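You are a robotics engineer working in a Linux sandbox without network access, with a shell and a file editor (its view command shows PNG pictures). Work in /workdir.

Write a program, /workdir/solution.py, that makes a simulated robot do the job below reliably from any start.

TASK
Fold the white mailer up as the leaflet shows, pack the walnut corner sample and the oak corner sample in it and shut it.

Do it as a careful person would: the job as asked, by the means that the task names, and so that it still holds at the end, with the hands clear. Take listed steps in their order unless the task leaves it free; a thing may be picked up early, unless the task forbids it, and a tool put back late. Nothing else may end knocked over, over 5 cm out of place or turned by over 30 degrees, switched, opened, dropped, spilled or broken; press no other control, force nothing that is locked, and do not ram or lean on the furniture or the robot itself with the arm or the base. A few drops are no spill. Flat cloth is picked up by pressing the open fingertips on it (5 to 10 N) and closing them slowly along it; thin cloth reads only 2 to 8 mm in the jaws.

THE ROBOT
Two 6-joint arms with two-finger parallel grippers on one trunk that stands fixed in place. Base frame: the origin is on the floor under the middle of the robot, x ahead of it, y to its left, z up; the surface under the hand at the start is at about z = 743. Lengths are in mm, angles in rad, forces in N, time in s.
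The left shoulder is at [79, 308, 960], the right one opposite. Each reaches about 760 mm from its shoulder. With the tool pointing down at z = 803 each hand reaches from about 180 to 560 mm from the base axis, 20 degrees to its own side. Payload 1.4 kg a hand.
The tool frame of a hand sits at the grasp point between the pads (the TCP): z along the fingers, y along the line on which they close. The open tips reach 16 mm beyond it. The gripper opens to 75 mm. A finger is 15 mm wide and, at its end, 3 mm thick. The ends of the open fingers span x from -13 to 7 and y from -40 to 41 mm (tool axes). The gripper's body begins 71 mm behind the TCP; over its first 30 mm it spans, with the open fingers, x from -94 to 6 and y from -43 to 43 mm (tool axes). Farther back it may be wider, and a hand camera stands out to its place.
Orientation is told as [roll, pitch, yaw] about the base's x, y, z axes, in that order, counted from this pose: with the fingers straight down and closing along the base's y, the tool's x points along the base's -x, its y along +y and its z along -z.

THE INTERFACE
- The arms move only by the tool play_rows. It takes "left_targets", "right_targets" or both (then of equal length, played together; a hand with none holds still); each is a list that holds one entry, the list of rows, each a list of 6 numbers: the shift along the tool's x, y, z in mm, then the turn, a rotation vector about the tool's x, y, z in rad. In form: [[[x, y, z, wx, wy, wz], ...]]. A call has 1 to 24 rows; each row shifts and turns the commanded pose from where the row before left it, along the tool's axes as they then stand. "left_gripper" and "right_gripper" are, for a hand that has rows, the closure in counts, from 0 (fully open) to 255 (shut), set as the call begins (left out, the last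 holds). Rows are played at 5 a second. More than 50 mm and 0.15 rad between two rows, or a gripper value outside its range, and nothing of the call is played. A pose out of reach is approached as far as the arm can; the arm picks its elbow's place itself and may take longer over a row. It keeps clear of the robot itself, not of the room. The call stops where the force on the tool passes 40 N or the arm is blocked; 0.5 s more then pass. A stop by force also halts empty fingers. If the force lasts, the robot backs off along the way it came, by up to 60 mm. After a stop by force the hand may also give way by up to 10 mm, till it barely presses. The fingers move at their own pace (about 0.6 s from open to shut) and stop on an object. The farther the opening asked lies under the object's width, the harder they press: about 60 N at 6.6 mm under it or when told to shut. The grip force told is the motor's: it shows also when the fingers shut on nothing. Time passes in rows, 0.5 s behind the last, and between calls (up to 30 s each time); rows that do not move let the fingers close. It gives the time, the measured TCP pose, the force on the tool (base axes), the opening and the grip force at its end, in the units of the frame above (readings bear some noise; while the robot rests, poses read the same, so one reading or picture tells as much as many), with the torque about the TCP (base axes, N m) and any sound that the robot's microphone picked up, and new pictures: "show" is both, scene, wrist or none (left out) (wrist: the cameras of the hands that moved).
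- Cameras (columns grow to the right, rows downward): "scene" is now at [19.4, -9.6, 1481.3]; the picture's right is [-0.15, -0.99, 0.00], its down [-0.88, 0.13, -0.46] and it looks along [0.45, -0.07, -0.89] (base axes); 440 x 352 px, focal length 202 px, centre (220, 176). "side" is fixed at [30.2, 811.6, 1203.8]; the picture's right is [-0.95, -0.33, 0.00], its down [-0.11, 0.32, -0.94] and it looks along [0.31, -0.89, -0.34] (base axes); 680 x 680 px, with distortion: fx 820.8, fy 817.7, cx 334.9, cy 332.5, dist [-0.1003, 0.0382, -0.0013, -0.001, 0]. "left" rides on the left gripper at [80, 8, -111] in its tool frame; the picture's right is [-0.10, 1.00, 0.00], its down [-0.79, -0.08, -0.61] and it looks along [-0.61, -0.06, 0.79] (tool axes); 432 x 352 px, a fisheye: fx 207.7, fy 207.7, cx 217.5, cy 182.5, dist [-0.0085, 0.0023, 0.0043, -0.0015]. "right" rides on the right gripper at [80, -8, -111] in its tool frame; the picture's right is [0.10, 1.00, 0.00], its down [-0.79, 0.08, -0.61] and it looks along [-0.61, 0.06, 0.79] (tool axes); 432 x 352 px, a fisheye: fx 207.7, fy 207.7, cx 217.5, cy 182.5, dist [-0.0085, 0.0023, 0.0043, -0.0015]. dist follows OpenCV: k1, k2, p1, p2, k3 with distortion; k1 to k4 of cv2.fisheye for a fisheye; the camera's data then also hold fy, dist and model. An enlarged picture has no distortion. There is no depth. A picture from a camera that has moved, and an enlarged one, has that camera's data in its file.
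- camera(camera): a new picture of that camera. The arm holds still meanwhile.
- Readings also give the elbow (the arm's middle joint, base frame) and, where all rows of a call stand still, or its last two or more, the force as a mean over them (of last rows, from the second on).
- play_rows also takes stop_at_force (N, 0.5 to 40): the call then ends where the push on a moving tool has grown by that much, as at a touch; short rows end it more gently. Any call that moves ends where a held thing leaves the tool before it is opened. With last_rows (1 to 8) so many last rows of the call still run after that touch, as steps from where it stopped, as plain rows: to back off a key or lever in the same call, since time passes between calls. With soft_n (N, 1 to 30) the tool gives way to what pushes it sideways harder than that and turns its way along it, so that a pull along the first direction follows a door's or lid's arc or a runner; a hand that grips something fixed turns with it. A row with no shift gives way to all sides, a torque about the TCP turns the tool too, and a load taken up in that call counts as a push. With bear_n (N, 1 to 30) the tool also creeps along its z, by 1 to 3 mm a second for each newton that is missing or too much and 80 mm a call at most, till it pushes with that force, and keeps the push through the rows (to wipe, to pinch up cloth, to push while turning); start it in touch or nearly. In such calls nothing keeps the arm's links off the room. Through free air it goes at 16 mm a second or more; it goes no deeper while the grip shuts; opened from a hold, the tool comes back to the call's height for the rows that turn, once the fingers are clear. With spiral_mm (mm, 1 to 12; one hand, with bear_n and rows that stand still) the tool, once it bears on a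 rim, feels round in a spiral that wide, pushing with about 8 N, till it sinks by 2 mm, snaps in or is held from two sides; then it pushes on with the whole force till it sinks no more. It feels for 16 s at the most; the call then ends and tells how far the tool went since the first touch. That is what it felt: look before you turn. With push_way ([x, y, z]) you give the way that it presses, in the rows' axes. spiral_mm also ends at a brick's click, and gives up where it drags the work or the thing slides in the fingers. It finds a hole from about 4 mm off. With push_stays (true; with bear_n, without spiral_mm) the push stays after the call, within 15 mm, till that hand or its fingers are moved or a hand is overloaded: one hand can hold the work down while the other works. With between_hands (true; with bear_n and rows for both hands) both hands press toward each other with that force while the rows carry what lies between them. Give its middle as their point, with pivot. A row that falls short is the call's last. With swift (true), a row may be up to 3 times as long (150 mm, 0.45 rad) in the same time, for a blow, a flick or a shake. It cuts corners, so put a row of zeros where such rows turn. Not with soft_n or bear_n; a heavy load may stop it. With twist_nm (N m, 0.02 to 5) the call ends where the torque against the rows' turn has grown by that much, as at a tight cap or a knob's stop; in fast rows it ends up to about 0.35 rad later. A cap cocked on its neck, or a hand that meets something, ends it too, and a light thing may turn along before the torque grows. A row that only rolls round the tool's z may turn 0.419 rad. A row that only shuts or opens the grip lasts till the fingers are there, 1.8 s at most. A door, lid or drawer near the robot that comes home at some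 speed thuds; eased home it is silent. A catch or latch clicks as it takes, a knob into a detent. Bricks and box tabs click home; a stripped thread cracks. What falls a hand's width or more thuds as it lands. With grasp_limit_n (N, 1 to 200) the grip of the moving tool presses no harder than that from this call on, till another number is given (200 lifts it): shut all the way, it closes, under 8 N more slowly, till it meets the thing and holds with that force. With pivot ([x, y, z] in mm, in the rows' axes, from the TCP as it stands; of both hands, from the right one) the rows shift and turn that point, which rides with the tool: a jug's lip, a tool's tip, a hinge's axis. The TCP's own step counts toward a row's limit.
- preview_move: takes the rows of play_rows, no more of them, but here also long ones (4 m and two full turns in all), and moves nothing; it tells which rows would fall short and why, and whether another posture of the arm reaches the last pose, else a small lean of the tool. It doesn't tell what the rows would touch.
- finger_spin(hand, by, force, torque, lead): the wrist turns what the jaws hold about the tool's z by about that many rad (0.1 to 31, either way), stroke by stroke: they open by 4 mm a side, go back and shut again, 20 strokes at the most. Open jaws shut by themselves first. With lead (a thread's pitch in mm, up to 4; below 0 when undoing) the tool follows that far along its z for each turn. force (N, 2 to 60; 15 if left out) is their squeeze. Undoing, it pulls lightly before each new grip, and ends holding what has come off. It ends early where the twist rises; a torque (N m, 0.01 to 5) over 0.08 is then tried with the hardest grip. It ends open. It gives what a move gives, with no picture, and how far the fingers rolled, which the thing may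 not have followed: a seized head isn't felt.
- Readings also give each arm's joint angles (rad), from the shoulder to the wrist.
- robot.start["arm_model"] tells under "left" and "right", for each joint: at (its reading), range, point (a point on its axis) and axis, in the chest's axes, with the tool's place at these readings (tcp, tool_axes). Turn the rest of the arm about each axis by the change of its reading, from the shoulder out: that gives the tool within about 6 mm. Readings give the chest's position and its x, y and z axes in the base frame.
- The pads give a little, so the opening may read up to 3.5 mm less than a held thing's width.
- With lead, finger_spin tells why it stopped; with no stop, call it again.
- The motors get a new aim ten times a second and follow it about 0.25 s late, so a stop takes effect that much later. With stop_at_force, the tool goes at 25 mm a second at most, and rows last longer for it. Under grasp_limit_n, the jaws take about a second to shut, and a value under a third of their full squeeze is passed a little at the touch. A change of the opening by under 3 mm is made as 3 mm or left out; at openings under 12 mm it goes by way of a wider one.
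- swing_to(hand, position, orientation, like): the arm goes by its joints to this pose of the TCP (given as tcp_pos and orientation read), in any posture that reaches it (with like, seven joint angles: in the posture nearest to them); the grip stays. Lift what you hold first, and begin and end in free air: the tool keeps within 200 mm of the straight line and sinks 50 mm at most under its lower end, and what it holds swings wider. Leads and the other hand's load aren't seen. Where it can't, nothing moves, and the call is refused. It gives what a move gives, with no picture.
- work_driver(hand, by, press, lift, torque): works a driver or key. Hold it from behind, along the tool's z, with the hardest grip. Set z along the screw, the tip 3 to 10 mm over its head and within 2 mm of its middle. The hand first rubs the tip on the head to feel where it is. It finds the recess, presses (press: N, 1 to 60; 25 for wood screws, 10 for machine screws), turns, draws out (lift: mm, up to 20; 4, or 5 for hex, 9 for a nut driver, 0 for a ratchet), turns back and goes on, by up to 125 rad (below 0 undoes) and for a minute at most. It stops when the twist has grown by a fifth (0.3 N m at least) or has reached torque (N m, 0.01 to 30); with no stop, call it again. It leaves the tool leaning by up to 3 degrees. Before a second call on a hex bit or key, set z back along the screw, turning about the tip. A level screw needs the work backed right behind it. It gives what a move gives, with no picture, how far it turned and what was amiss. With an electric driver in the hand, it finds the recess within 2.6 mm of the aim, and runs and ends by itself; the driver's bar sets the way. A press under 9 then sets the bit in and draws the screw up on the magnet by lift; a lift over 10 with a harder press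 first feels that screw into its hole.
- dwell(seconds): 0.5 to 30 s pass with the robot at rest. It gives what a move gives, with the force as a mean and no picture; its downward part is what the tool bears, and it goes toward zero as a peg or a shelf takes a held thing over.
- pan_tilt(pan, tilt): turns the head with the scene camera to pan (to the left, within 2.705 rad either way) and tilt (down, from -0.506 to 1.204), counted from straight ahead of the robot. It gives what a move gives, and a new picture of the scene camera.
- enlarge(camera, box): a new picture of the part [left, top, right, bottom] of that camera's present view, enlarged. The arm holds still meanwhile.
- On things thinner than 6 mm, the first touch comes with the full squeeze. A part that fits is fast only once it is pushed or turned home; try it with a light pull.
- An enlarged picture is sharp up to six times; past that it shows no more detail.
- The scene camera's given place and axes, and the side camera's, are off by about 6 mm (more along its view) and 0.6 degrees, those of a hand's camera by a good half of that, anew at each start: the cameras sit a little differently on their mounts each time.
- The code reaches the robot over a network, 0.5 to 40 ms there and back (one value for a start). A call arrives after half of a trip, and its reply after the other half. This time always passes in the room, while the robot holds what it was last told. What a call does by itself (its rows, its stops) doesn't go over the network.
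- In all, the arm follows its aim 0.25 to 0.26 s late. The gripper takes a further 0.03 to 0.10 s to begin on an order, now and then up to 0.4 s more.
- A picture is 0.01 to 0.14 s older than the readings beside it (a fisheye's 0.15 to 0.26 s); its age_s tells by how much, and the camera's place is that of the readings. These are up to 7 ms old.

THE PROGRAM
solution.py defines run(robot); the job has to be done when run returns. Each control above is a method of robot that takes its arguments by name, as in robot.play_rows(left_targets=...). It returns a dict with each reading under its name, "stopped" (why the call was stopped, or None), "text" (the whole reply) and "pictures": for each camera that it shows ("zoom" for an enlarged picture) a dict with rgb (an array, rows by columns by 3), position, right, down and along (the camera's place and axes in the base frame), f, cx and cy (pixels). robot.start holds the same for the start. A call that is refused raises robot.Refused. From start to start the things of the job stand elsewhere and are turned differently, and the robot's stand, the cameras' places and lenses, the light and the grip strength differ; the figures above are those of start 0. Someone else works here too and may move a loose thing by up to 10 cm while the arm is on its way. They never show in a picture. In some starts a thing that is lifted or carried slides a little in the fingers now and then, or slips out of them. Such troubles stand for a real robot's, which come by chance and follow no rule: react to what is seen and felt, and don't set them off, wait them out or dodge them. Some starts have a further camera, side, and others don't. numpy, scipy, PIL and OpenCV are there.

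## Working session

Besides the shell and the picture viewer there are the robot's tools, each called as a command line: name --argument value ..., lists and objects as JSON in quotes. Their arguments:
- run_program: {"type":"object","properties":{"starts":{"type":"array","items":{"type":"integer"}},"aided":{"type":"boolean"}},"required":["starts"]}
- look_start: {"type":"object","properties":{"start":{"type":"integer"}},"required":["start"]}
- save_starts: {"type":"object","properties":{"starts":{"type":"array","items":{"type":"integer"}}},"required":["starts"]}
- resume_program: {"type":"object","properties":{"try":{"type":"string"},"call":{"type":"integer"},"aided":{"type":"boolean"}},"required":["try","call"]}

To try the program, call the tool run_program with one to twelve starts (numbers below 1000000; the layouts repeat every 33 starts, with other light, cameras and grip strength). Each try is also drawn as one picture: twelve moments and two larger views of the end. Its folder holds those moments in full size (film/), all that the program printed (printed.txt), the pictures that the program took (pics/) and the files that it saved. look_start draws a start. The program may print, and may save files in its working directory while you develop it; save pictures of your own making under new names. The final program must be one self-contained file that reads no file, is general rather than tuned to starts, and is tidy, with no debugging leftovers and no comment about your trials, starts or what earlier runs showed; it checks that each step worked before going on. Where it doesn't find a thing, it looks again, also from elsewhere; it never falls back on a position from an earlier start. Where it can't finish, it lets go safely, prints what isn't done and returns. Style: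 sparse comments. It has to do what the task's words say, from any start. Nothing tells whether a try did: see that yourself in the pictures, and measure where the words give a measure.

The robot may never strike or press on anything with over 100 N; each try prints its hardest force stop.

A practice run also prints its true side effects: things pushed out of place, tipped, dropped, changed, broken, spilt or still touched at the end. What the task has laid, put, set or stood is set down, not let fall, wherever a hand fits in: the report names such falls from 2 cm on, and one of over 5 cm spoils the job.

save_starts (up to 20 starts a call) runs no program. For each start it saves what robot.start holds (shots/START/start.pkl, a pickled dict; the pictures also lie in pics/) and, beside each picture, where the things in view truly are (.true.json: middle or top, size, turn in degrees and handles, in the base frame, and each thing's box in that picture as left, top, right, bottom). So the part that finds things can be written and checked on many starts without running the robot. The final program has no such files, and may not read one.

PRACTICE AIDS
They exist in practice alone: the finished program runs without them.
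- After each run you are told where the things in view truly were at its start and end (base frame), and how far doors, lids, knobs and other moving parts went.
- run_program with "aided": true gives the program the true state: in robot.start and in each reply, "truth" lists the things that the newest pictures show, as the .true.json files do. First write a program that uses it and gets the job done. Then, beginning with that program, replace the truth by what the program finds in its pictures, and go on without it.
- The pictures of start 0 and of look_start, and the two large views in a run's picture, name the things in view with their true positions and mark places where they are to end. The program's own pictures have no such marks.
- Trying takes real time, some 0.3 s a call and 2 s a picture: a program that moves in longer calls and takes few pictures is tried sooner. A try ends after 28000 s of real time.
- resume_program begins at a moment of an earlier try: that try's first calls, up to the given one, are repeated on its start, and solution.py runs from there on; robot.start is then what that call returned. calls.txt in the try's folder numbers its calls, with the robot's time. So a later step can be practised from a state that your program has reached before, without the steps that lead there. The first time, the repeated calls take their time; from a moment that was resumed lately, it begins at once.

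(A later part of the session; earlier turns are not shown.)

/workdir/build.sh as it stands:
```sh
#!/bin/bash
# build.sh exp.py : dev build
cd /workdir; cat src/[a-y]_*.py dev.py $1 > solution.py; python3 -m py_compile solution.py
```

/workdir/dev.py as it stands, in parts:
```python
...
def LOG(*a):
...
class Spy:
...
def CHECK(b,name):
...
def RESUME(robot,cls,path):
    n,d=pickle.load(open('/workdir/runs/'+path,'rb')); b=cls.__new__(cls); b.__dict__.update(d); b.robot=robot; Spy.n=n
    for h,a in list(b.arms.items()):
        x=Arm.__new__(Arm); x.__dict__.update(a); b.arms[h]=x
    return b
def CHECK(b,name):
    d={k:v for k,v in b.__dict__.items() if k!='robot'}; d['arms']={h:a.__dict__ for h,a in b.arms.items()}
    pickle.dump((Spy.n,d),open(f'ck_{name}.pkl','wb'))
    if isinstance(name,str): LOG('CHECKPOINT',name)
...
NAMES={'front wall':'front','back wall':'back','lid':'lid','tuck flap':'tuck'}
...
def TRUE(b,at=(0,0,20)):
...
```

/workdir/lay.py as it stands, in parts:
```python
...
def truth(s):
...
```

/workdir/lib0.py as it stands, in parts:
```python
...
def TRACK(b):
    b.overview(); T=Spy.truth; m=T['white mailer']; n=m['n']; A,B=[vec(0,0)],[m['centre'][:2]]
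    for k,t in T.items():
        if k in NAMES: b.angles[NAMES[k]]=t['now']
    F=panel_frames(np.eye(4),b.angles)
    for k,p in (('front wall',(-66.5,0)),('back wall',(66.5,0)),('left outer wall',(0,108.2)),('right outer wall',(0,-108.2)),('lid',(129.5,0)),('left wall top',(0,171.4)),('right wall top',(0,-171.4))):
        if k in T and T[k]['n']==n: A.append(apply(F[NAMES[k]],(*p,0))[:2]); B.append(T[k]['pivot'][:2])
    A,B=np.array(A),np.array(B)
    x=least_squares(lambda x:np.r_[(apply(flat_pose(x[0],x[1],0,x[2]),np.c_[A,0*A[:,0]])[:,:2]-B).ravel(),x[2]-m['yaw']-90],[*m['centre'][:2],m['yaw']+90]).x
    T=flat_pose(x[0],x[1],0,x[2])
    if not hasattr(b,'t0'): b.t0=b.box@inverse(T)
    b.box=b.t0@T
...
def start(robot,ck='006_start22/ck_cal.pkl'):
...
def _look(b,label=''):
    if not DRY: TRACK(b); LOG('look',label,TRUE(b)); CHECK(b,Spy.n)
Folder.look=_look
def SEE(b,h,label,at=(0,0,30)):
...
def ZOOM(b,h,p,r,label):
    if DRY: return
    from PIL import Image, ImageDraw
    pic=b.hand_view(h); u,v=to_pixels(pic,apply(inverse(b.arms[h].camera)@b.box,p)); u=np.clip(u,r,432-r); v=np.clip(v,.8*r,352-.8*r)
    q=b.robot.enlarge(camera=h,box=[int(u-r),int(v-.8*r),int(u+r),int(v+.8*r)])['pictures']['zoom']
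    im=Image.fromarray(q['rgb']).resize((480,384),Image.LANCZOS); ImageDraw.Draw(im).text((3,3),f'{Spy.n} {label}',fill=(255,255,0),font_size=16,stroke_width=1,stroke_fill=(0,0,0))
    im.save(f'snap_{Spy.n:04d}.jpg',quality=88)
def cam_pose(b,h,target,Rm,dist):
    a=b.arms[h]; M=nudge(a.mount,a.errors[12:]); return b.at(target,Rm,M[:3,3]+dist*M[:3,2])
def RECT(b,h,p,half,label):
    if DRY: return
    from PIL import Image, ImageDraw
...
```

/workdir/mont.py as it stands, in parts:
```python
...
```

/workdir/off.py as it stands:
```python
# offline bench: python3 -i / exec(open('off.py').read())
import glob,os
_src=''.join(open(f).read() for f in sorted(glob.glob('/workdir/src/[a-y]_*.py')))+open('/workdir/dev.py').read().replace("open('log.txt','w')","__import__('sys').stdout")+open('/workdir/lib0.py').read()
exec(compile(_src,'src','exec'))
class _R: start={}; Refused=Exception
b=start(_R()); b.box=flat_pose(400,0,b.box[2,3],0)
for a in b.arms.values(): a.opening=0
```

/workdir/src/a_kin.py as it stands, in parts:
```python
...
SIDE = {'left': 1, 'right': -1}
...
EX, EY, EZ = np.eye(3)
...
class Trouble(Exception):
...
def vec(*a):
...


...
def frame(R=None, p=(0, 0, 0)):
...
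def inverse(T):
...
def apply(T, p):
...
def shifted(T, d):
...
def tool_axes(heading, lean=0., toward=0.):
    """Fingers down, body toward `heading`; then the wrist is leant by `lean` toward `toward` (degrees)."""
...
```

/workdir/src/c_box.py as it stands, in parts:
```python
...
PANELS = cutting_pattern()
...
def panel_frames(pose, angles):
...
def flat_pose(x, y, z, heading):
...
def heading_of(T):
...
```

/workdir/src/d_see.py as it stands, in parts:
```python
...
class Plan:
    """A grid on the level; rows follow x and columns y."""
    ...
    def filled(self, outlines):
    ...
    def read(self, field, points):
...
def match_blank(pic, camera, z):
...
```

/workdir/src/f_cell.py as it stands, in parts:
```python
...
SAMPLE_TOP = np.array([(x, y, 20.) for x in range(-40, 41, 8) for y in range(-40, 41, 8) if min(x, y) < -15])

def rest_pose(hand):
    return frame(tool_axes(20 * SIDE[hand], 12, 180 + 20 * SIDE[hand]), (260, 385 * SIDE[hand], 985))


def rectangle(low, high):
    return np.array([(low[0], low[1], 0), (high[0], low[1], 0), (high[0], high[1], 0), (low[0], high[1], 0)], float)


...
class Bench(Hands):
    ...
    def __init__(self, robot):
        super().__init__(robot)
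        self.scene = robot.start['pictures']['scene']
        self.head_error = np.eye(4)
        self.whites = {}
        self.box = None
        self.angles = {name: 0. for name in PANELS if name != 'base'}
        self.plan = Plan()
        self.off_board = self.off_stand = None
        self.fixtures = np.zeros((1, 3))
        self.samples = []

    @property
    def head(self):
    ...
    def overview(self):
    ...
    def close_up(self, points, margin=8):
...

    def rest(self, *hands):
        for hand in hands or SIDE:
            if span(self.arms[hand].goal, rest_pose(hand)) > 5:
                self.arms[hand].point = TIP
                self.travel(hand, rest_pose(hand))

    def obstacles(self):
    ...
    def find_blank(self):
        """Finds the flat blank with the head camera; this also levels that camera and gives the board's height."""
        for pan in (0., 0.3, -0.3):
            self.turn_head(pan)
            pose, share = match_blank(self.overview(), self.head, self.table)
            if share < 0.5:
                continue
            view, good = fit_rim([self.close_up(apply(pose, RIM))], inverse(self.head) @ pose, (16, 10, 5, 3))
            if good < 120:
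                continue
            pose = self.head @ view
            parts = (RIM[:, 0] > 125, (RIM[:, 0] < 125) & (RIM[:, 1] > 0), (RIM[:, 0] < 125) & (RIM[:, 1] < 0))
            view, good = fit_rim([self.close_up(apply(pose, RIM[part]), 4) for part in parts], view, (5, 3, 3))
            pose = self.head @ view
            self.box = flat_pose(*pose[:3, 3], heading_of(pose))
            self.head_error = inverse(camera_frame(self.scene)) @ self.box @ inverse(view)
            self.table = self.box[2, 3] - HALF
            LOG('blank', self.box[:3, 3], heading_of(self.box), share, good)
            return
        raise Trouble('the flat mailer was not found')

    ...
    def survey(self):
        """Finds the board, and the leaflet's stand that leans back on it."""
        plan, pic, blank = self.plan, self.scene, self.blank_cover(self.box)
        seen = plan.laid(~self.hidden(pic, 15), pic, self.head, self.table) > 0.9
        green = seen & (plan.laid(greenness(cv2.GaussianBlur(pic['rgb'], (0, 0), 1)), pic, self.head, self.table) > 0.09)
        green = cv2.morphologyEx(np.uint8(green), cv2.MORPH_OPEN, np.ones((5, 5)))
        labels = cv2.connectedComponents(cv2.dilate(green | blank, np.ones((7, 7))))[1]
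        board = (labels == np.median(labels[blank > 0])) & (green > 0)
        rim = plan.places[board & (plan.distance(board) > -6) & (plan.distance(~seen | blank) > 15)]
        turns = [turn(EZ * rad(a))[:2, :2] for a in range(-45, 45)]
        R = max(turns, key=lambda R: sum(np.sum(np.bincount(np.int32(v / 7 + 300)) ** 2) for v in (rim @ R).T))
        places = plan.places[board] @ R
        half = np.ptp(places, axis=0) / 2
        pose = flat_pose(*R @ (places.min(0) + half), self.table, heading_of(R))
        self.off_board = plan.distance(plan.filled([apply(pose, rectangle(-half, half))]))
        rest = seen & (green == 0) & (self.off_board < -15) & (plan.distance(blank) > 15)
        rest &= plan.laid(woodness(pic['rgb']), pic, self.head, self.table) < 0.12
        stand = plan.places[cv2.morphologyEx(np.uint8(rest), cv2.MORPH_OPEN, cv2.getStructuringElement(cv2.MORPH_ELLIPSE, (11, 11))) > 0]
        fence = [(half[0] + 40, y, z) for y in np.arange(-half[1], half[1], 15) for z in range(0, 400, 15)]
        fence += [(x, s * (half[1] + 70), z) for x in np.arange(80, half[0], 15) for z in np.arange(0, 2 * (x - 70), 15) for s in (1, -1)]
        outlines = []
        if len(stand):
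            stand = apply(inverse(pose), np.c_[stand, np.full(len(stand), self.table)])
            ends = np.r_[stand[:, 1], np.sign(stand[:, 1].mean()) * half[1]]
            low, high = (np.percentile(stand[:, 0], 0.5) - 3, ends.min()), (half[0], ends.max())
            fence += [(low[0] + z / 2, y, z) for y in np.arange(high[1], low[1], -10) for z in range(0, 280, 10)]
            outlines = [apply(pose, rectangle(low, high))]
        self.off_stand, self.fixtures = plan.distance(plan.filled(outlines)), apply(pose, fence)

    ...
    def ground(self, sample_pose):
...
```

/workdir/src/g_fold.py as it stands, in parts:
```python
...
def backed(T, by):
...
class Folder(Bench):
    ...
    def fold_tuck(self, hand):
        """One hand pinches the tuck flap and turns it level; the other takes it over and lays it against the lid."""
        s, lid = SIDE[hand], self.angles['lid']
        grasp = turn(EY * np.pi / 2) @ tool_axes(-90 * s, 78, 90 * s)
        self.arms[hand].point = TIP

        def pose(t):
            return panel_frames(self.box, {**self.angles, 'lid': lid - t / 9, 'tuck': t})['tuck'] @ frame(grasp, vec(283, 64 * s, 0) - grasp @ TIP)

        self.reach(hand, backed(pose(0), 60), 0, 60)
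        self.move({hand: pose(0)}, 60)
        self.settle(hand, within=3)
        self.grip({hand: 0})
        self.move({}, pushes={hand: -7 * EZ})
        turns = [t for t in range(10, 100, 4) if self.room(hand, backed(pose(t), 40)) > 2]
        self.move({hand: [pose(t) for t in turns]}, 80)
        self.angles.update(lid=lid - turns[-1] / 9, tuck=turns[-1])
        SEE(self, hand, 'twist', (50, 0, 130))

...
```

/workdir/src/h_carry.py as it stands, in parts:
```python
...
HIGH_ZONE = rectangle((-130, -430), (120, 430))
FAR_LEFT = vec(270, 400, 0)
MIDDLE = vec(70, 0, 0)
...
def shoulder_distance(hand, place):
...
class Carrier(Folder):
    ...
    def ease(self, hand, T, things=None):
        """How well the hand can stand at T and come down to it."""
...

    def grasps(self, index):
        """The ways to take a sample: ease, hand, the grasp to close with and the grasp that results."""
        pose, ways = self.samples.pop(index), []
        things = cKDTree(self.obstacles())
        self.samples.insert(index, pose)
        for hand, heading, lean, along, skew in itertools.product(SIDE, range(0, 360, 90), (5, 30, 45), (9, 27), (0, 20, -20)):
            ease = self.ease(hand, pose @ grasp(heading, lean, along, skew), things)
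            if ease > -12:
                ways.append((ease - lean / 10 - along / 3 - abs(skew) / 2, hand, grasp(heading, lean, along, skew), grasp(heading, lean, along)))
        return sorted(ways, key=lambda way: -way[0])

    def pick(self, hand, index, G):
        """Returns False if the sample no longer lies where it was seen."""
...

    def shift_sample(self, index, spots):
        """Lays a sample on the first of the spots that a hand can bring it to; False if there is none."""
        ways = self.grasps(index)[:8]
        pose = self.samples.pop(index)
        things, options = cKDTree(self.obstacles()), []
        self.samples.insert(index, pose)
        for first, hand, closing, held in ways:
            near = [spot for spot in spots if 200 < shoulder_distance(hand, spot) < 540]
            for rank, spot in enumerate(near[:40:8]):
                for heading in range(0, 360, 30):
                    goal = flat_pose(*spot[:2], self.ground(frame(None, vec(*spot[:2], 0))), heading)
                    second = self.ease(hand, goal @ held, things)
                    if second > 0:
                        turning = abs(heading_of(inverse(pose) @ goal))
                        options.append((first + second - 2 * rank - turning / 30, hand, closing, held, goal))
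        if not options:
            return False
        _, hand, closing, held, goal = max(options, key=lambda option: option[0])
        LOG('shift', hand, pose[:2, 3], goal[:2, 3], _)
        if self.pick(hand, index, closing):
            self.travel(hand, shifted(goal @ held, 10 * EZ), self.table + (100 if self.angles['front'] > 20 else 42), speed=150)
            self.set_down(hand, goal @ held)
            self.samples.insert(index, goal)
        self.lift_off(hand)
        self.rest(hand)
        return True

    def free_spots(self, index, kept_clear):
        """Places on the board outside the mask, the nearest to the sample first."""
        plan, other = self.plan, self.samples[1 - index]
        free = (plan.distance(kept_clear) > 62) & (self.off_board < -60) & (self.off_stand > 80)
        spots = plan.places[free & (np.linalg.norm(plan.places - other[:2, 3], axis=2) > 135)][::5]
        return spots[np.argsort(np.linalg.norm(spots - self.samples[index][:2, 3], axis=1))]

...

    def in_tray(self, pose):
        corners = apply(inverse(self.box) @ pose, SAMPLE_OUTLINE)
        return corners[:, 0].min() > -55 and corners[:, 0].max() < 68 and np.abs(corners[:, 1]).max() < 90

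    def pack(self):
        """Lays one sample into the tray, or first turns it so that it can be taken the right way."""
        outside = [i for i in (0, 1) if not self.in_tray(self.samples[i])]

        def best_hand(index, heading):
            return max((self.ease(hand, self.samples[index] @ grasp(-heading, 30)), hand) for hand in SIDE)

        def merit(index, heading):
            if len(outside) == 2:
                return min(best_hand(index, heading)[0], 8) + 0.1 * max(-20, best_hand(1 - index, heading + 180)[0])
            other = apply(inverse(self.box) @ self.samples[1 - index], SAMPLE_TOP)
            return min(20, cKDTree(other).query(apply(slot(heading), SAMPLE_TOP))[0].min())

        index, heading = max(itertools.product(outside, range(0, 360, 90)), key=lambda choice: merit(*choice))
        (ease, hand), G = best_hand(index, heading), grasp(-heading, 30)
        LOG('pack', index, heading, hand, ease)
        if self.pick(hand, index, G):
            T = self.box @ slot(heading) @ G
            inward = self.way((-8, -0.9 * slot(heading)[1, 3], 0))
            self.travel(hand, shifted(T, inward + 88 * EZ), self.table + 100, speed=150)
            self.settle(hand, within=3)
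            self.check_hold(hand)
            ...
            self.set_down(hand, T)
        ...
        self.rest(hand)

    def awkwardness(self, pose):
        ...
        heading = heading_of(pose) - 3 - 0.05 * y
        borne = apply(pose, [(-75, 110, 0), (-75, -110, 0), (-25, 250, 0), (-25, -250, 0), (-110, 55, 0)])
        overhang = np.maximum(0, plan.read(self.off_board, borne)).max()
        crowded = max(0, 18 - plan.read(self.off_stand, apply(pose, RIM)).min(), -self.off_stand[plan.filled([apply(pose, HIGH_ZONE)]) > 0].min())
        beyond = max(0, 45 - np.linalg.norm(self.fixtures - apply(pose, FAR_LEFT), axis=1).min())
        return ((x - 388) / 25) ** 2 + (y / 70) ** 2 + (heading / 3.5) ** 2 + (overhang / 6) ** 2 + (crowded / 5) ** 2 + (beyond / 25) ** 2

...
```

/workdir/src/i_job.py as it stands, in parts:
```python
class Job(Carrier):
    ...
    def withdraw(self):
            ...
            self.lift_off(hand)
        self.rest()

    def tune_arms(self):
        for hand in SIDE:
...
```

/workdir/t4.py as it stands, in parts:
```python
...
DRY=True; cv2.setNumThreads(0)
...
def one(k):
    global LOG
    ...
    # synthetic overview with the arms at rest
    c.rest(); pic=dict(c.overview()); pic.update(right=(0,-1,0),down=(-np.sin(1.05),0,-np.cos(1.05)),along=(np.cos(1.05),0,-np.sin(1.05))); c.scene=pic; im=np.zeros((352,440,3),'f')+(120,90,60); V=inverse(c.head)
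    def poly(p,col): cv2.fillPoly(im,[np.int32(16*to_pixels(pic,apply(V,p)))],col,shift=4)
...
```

View /workdir/m.png

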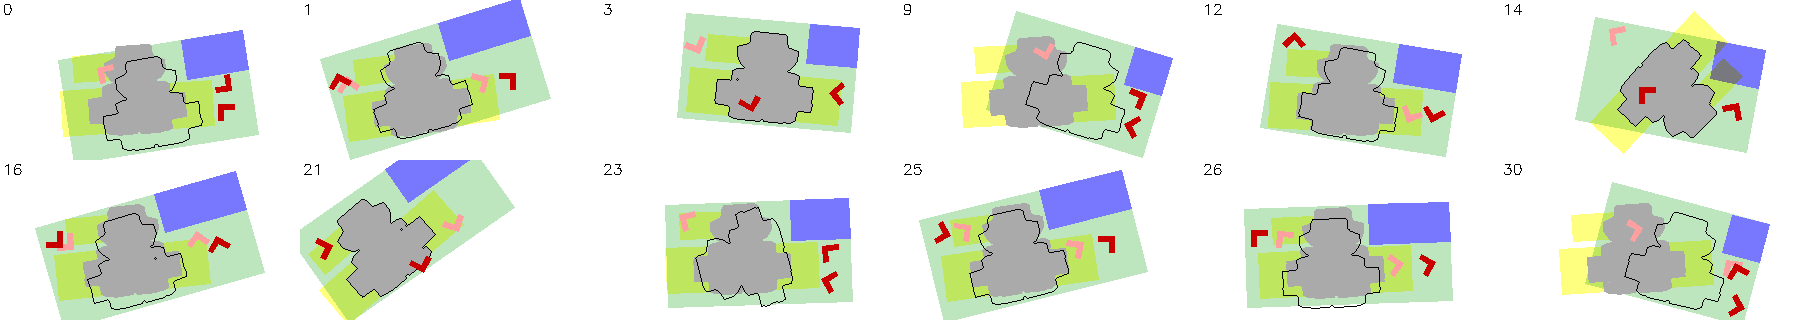

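```bash
cd /workdir && python3 - <<'E'
p='src/h_carry.py'; s=open(p).read()
a=s.index("    def shift_sample"); b=s.index("        if not options:")
s=s[:a]+'''    def shift_sample(self, index, goals):
        """Lays a sample at one of the first goals that a hand can bring it to; False if there is none."""
        pose, things, options = self.samples[index], self.things_beside(index), []
        for first, hand, closing, held in self.grasps(index)[:8]:
            within_reach = (goal for goal in goals if shoulder_distance(hand, goal[:3, 3]) < 590 and self.ease(hand, goal @ held) > 15)
            for rank, goal in enumerate(itertools.islice(within_reach, 0, 120, 4)):
                second, turning = self.ease(hand, goal @ held, things), abs(heading_of(inverse(pose) @ goal))
                if second > 0:
                    options.append((first + second - rank / 5 - turning / 30, hand, closing, held, goal))
'''+s[b:]
s=s.replace('''        LOG('shift',''','''        goal = shifted(goal, (self.ground(goal) - goal[2, 3]) * EZ)
        LOG('shift',''')
s=s.replace('''    def grasps(self, index):''','''    def things_beside(self, index):
        pose = self.samples.pop(index)
        things = cKDTree(self.obstacles())
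        self.samples.insert(index, pose)
        return things

    def grasps(self, index):''')
s=s.replace('''        pose, ways = self.samples.pop(index), []
        things = cKDTree(self.obstacles())
        self.samples.insert(index, pose)
''','''        pose, things, ways = self.samples[index], self.things_beside(index), []
''')
a=s.index("    def free_spots"); b=s.index("    def in_tray")
s=s[:a]+'''    def free_places(self, index, kept_clear):
        """Poses for a sample on the board and outside the mask, the near and roomy ones first."""
        plan, other = self.plan, self.plan.filled([apply(self.samples[1 - index], SAMPLE_OUTLINE)])
        room = np.min([plan.distance(kept_clear) - 8, -self.off_board - 3, self.off_stand - 35, plan.distance(other) - 30], 0)
        spots, places = plan.places[::3, ::3][room[::3, ::3] > 0], []
        for heading in range(0, 360, 30):
            least = plan.read(room, spots[:, None] + apply(flat_pose(0, 0, 0, heading), SAMPLE_TOP)[:, :2]).min(1)
            cost = np.linalg.norm(spots - self.samples[index][:2, 3], axis=1) - 4 * np.minimum(least, 20)
            places += [(c, flat_pose(*spot, self.table, heading)) for c, spot in zip(cost[least > 0], spots[least > 0])]
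        return [pose for _, pose in sorted(places, key=lambda place: place[0])]

    def in_the_way(self, kept_clear):
        distance = self.plan.distance(kept_clear)
        return [i for i, pose in enumerate(self.samples) if self.plan.read(distance, apply(pose, SAMPLE_OUTLINE)).min() < -5]

    def park(self, kept_clear):
        index = min(self.in_the_way(kept_clear), key=lambda i: self.samples[i][1, 3])
        if self.shift_sample(index, self.free_places(index, kept_clear)):
            return
        middle = vec(410, 0.3 * self.box[1, 3], self.table)
        if np.linalg.norm(self.samples[index][:3, 3] - middle) > 40:
            moved = self.shift_sample(index, [flat_pose(*middle, heading) for heading in range(0, 360, 8)])
        else:
            nook = self.plan.distance(self.plan.filled([apply(self.samples[1 - index], SAMPLE_OUTLINE)])) < 0
            moved = self.shift_sample(1 - index, self.free_places(1 - index, kept_clear | nook)[::-1])
        if not moved:
            raise Trouble('there is no place for a sample')

'''+s[b:]
s=s.replace('''        if self.pick(hand, index, G):
            T = self.box''','''        if ease < 3:
            goals = self.free_places(index, self.plan.filled([apply(self.box, rectangle((-150, -200), (150, 200)))]))[::3]
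            if not self.shift_sample(index, [T for T in goals[:300] if self.ease('left' if T[1, 3] > 0 else 'right', T @ G) > 20]):
                raise Trouble('a sample is out of reach')
        elif self.pick(hand, index, G):
            T = self.box''')
s=s.replace('''        overhang = np.maximum(0, plan.read(self.off_board, borne)).max()
''','''        overhang = max(0, *plan.read(self.off_board, borne))
''').replace("(-110, 55, 0)])","(-110, 55, 0),\n                             (300, 80, 0), (300, -80, 0)])")
open(p,'w').write(s)
p='src/f_cell.py'; s=open(p).read()
a=s.index("def rest_pose"); b=s.index("def rectangle"); s=s[:a]+s[b:]
s=s.replace("rest_pose(hand)","self.rest_pose(hand)").replace('''    def rest(self, *hands):''','''    def rest_pose(self, hand):
        s, off = SIDE[hand], self.middle_y * SIDE[hand]
        return frame(tool_axes(25 * s, 12, 180 + 25 * s), (np.interp(off, (-80, 120), (260, 235)), s * np.interp(off, (-80, 120), (385, 530)), 985))

    def rest(self, *hands):''').replace("        self.samples = []\n","        self.samples = []\n        self.middle_y = 0.\n",1)
open(p,'w').write(s)
p='src/i_job.py'; s=open(p).read()
s=s.replace('''        self.rest()
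        self.find_blank()
        self.survey()''','''        pose, share = match_blank(self.overview(), self.head, self.table)
        self.middle_y = pose[1, 3] if share > 0.5 else 0.
        self.rest()
        self.find_blank()
        self.survey()''')
open(p,'w').write(s)
s=open('t4.py').read().replace("c.rest(); pic","c.middle_y=c.box[1,3]; c.rest(); pic"); open('t4.py','w').write(s)
E
time python3 t4.py "range(33)" | sed -E 's/shift ([LR]) \[[^]]*\] /\1/g; s/; pack [01] [0-9]+ [LR] 25//g; s/ \[ ?-?1 +-?1 0\]//g' | cut -c1-200
```

```text
0 6s goal [380 0] 4 0 16; L[410 -20] 34; R[ 360 -470] 37; slide 7 7; RELAXED L [13 0 -1] ['<lambda>', 'slide', 'reach', 'travel']
1 6s goal [385 90] 8 2 9; R[ 540 -320] 46; L[510 490] 45; slide 4 4
2 4s goal [418 -20] 1 2 12; R[ 450 -470] 46; R[ 300 -485] 32; slide 12 12
3 3s goal [420 0] 3 2 8; L[410 -37] 31; R[ 345 -470] 36; slide 13 13
4 6s goal [390 110] 8 2 25; L[410 -22] 31; R[ 225 -380] 32; slide 23 23; RELAXED R [-7 1 1] ['<lambda>', 'slide', 'reach', 'travel']; pack 0 90 R 16; pack 1 270 R -75; R[ 315 -440] 45
5 5s goal [388 5] 3 0 8; L[540 400] 45; slide 5 5
6 5s goal [392 50] 6 1 7; slide 6 6; pack 0 0 L -42; L[630 445] 42
7 6s goal [380 0] 2 0 389; L[410 -46] 32; R[ 285 -410] 36; slide 13 13; pack 1 180 R -48; R[ 405 -500] 45
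8 5s goal [390 -10] 1 0 8; R[ 375 -470] 44; L[410 -47] 31; R[ 240 -440] 35; slide 16 16
9 4s goal [420 5] 3 2 16; R[ 285 -500] 28; slide 21 21
10 5s goal [388 0] 3 0 4; R[ 450 -470] 44; L[570 385] 46; slide 5 5
11 4s goal [370 -40] 0 1 6; R[ 360 -485] 46; L[570 325] 46; slide 4 4
12 4s goal [380 -30] -3 2 9; R[ 345 -485] 45; slide 5 5; pack 0 180 L -120; L[645 235] 32
13 5s goal [388 -10] 2 0 3; R[ 435 -455] 45; L[410 -17] 33; R[ 300 -440] 38; slide 5 5
14 4s goal [388 0] 0 1 1481; L[410 -30] 14; R[ 240 -440] 37; slide 25 47; slide 25 25
15 3s goal [388 0] 3 0 1; R[ 465 -455] 46; slide 3 3
16 6s goal [378 35] 6 1 18; R[ 525 -410] 45; L[510 415] 45; slide 7 7
17 7s goal [362 -90] -6 4 13; R[ 300 -545] 45; R[ 195 -575] 41; slide 5 5
18 5s goal [375 0] 3 0 11; R[ 345 -455] 46; L[555 355] 46; slide 6 6
19 5s goal [388 70] 7 1 5; R[ 495 -380] 45; L[495 460] 46; slide 5 5; pack 0 0 L 24
20 7s goal [388 0] 3 0 0; R[ 480 -455] 43; L[615 370] 43; pack 1 270 R -118; R[ 480 -440] 44
21 5s goal [415 190] 16 10 71; R[ 630 -200] 41; slide 14 14
22 5s goal [388 20] 4 0 2; R[ 555 -410] 45; L[540 400] 46; slide 4 4
23 5s goal [385 -15] 2 0 963; L[410 -32] 32; R[ 300 -470] 37; slide 38 38; pack 1 0 R -161; R[ 420 -470] 44
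24 5s goal [388 0] 3 0 4; R[ 375 -455] 45; L[615 385] 43; slide 4 4
25 7s goal [385 100] 8 2 7; R[ 495 -320] 46; L[525 505] 46; slide 5 5; pack 1 180 R -35; R[ 495 -320] 46
26 6s goal [360 15] 3 1 10; R[ 390 -440] 46; L[525 400] 46; slide 5 5
27 5s goal [365 160] 12 6 161; L[410 -12] 30; R[ 345 -455] 34; slide 19 19
28 5s goal [388 0] 3 0 9; R[ 390 -470] 45; L[555 370] 45; slide 7 7
29 6s goal [375 0] 2 0 5; R[ 420 -440] 46; L[410 -38] 35; R[ 285 -470] 37; slide 13 13
30 11s goal [388 15] 4 0 18; R[ 330 -500] 46; R[ 225 -530] 38; slide 21 21
31 5s goal [388 15] 4 0 229; R[ 405 -440] 45; slide 7 7; pack 0 0 L -95; L[630 310] 41
32 4s goal [370 0] 0 1 20; L[555 355] 46; slide 5 5
real	1m30.615s
user	2m56.359s
sys	0m0.356s
```

View /workdir/m.png

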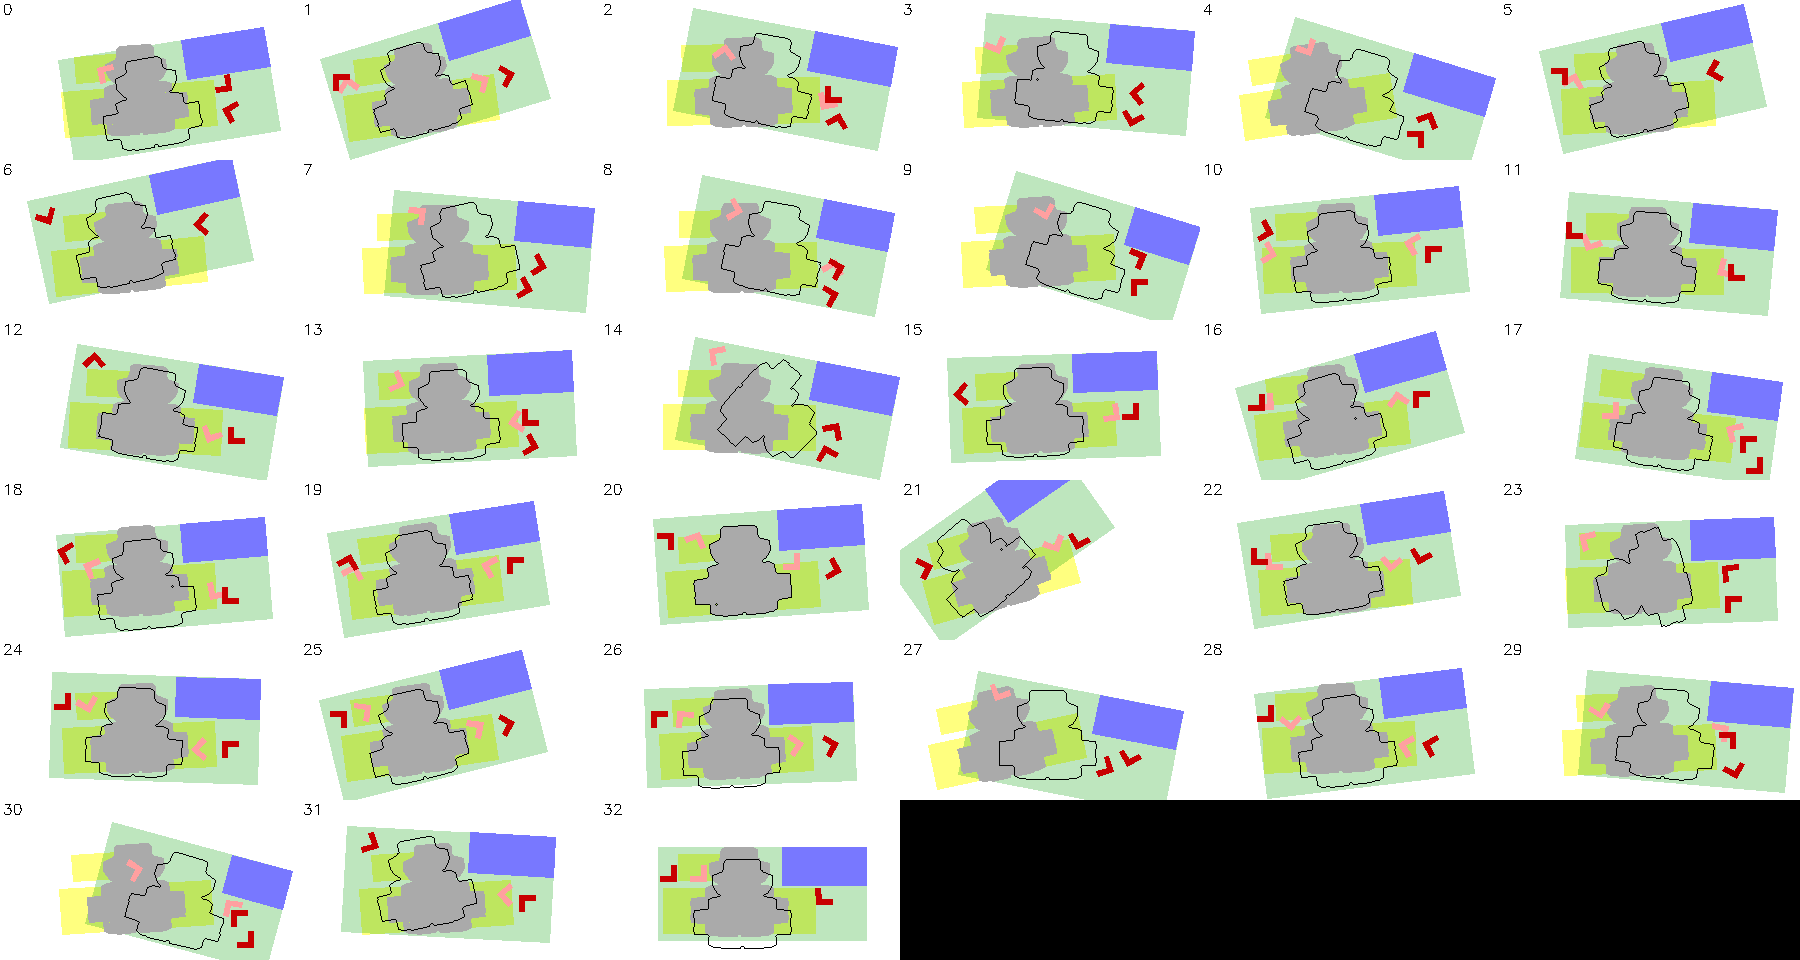

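```bash
cd /workdir && python3 - <<'E'
p='src/h_carry.py'; s=open(p).read()
s=s.replace("FAR_LEFT = vec(270, 400, 0)","FAR_LEFT = np.array([(265, 365, 0), (225, 410, 0)])")
s=s.replace("max(0, 45 - np.linalg.norm(self.fixtures - apply(pose, FAR_LEFT), axis=1).min())","max(0, 15 - plan.read(self.off_fence, apply(pose, FAR_LEFT)).min())").replace("(beyond / 25)","(beyond / 10)")
open(p,'w').write(s)
p='src/f_cell.py'; s=open(p).read()
s=s.replace("self.off_board = self.off_stand = None","self.off_board = self.off_stand = self.off_fence = None")
s=s.replace("        outlines = []\n","        self.off_fence = plan.distance(plan.filled([apply(pose, rectangle((half[0] - 175, s * (half[1] + 70)), (900, s * 1500))) for s in (1, -1)]))\n        outlines = []\n")
s=s.replace("[(x, s * (half[1] + 70), z) for x in np.arange(80, half[0], 15) for z in np.arange(0, 2 * (x - 70), 15) for s in (1, -1)]","[(half[0] - 175 + x, s * (half[1] + 70), z) for x in range(5, 175, 15) for z in range(0, 2 * x, 15) for s in (1, -1)]")
open(p,'w').write(s)
p='src/g_fold.py'; s=open(p).read()
s=s.replace("        turns = [t for t in range(10, 100, 4) if self.room(hand, backed(pose(t), 40)) > 2]\n","        turns = range(10, 95, 12)\n")
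open(p,'w').write(s)
s=open('lib0.py').read()
s=s.replace("""    if not DRY: TRACK(b); LOG('look',label,TRUE(b)); CHECK(b,Spy.n)
""","""    if DRY: return
    prior=(b.box.copy(),dict(b.angles)); n0=Spy.n; F=panel_frames(b.box,b.angles)
    pic=b.close_up(np.concatenate([apply(F[k],p[3]) for k,p in PANELS.items()]),6); TRACK(b)
    fresh={NAMES[k]:t['now'] for k,t in Spy.truth.items() if k in NAMES and t['n']>n0}
    b.angles.update({**prior[1],**fresh}); m=Spy.truth['white mailer']
    pickle.dump(dict(pic={**pic,'rgb':np.uint8(np.clip(pic['rgb'],0,255))},head=b.head,prior=prior,box=b.box,fresh=fresh,tilt=m['tilt'],stage=getattr(b,'stage',''),
        parts=[p for a in b.arms.values() for p in a.parts()],samples=b.samples,fixtures=b.fixtures.astype('f2')[::3]),open(f'look_{Spy.n:04d}.pkl','wb'))
    D=inverse(prior[0])@b.box; short=lambda k:k.replace('left ','L').replace('right ','R').replace('front ear','fe').replace('back ear','be')
    LOG('look',f"moved({D[0,3]:.0f},{D[1,3]:.0f},{heading_of(D):.0f}) t{m['tilt']}",*[f'{short(k)}={v:.0f}' for k,v in fresh.items() if abs(v-prior[1][k])>2.5]); CHECK(b,Spy.n)
""")
s=s.replace("        if k in NAMES: b.angles[NAMES[k]]=t['now']\n    F=panel","        if k in NAMES and t['n']>=n-1: b.angles[NAMES[k]]=t['now']\n    F=panel")
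s+='''def full(robot,steps='set_up look fold_up fill shut',ck=None):
    b=start(robot,ck) if ck else Job(Spy(robot))
    try:
        for f in steps.split(): getattr(b,f)()
        LOG('DONE')
    except Trouble as e: LOG('GAVE UP',e)
    except Exception: LOG('CRASH',traceback.format_exc()[-900:])
'''
open('lib0.py','w').write(s)
s=open('dev.py').read()
s=s.replace("d={k:v for k,v in b.__dict__.items() if k!='robot'}; d['arms']","d={k:v for k,v in b.__dict__.items() if k not in('robot','plan')}; d['scene']={**b.scene,'rgb':np.zeros((352,440,0))}; d['arms']").replace("b.robot=robot; Spy.n=n","b.robot=robot; Spy.n=n; b.plan=Plan()\n    for k,v in dict(samples=[],fixtures=np.zeros((1,3)),whites={},middle_y=0).items(): b.__dict__.setdefault(k,v)")
open('dev.py','w').write(s)
E
python3 t4.py "[4,7,27,29,30,8]" | cut -c1-40
cat > e.py <<'E'
def run(robot):
    full(robot,'fold_up shut','006_start22/ck_cal.pkl') if DRY else full(robot)
E
./go.sh
```

```text
4 6s goal [390 110] 8 2 25; shift L [695
7 6s goal [358 0] 4 2 389; shift L [641 
27 6s goal [365 160] 12 6 161; shift L [
29 7s goal [378 -40] 1 1 5; shift R [ 45
30 10s goal [388 15] 4 0 18; shift R [ 3
8 5s goal [390 -10] 1 0 8; shift R [ 368
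CMD slab 21 left ['run:1960', 'full:1955', 'fold_up:1746', 'until:1596', 'loosen_front:1659', 'pry_front:1084', 'pry:1063']
CMD slab 21 left ['run:1960', 'full:1955', 'fold_up:1746', 'until:1596', 'loosen_front:1659', 'pry_front:1084']
CROWDED left 803.9591544375661 ['lock_right', 'press', 'reach']
CROWDED left 274.64086318866885 ['back_lid', 'press', 'reach']
CROWDED right 604.3869126568478 ['back_lid', 'press', 'reach']
dry ok
```

```bash
cd /workdir && ls && wc -l src/*.py lib0.py dev.py e.py && cat go.sh && cat e.py && cat last.sh
```

```text
__pycache__
benches.pkl
build.sh
cal.pkl
dev.py
dry.py
e.py
exp.py
exp1.py
go.sh
grid.pkl
grid.py
last.sh
lay.pkl
lay.py
lib0.py
lib_old.py
m.png
m2.png
mont.py
off.py
pics
q.py
runs
shots
solution.py
src
start0
t.py
t0.py
t1.py
t2.py
t3.py
t4.py
t5.py
t6.py
t7.py
t8.py
t9.py
  120 src/a_kin.py
   41 src/b_cam.py
   94 src/c_box.py
  173 src/d_see.py
  346 src/e_arm.py
  204 src/f_cell.py
  366 src/g_fold.py
  242 src/h_carry.py
  182 src/i_job.py
  119 lib0.py
   71 dev.py
    2 e.py
 1960 total
#!/bin/bash
cd /workdir; cat lib0.py e.py > exp.py; ./build.sh exp.py && python3 dry.py 2>&1 | tail -25
def run(robot):
    full(robot,'fold_up shut','006_start22/ck_cal.pkl') if DRY else full(robot)
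#!/bin/bash
# last.sh [run] [cols] : log + montage of snaps
cd /workdir; D=${1:-$(ls -d runs/*|tail -1)}; [ -d "$D" ] || D=$(ls -d runs/$1*|tail -1)
rm -f m.png; cat $D/log.txt | cut -c1-230 | tail -${N:-70}; ls $D/snap_*.jpg >/dev/null 2>&1 && python3 - $D ${2:-4} <<'P'
import sys,glob
from mont import mont
f=sorted(glob.glob(sys.argv[1]+'/snap_*.jpg'))[-16:]; mont(f,'m.png',int(sys.argv[2]),1. if int(sys.argv[2])<3 else .75,['']*len(f))
P
```

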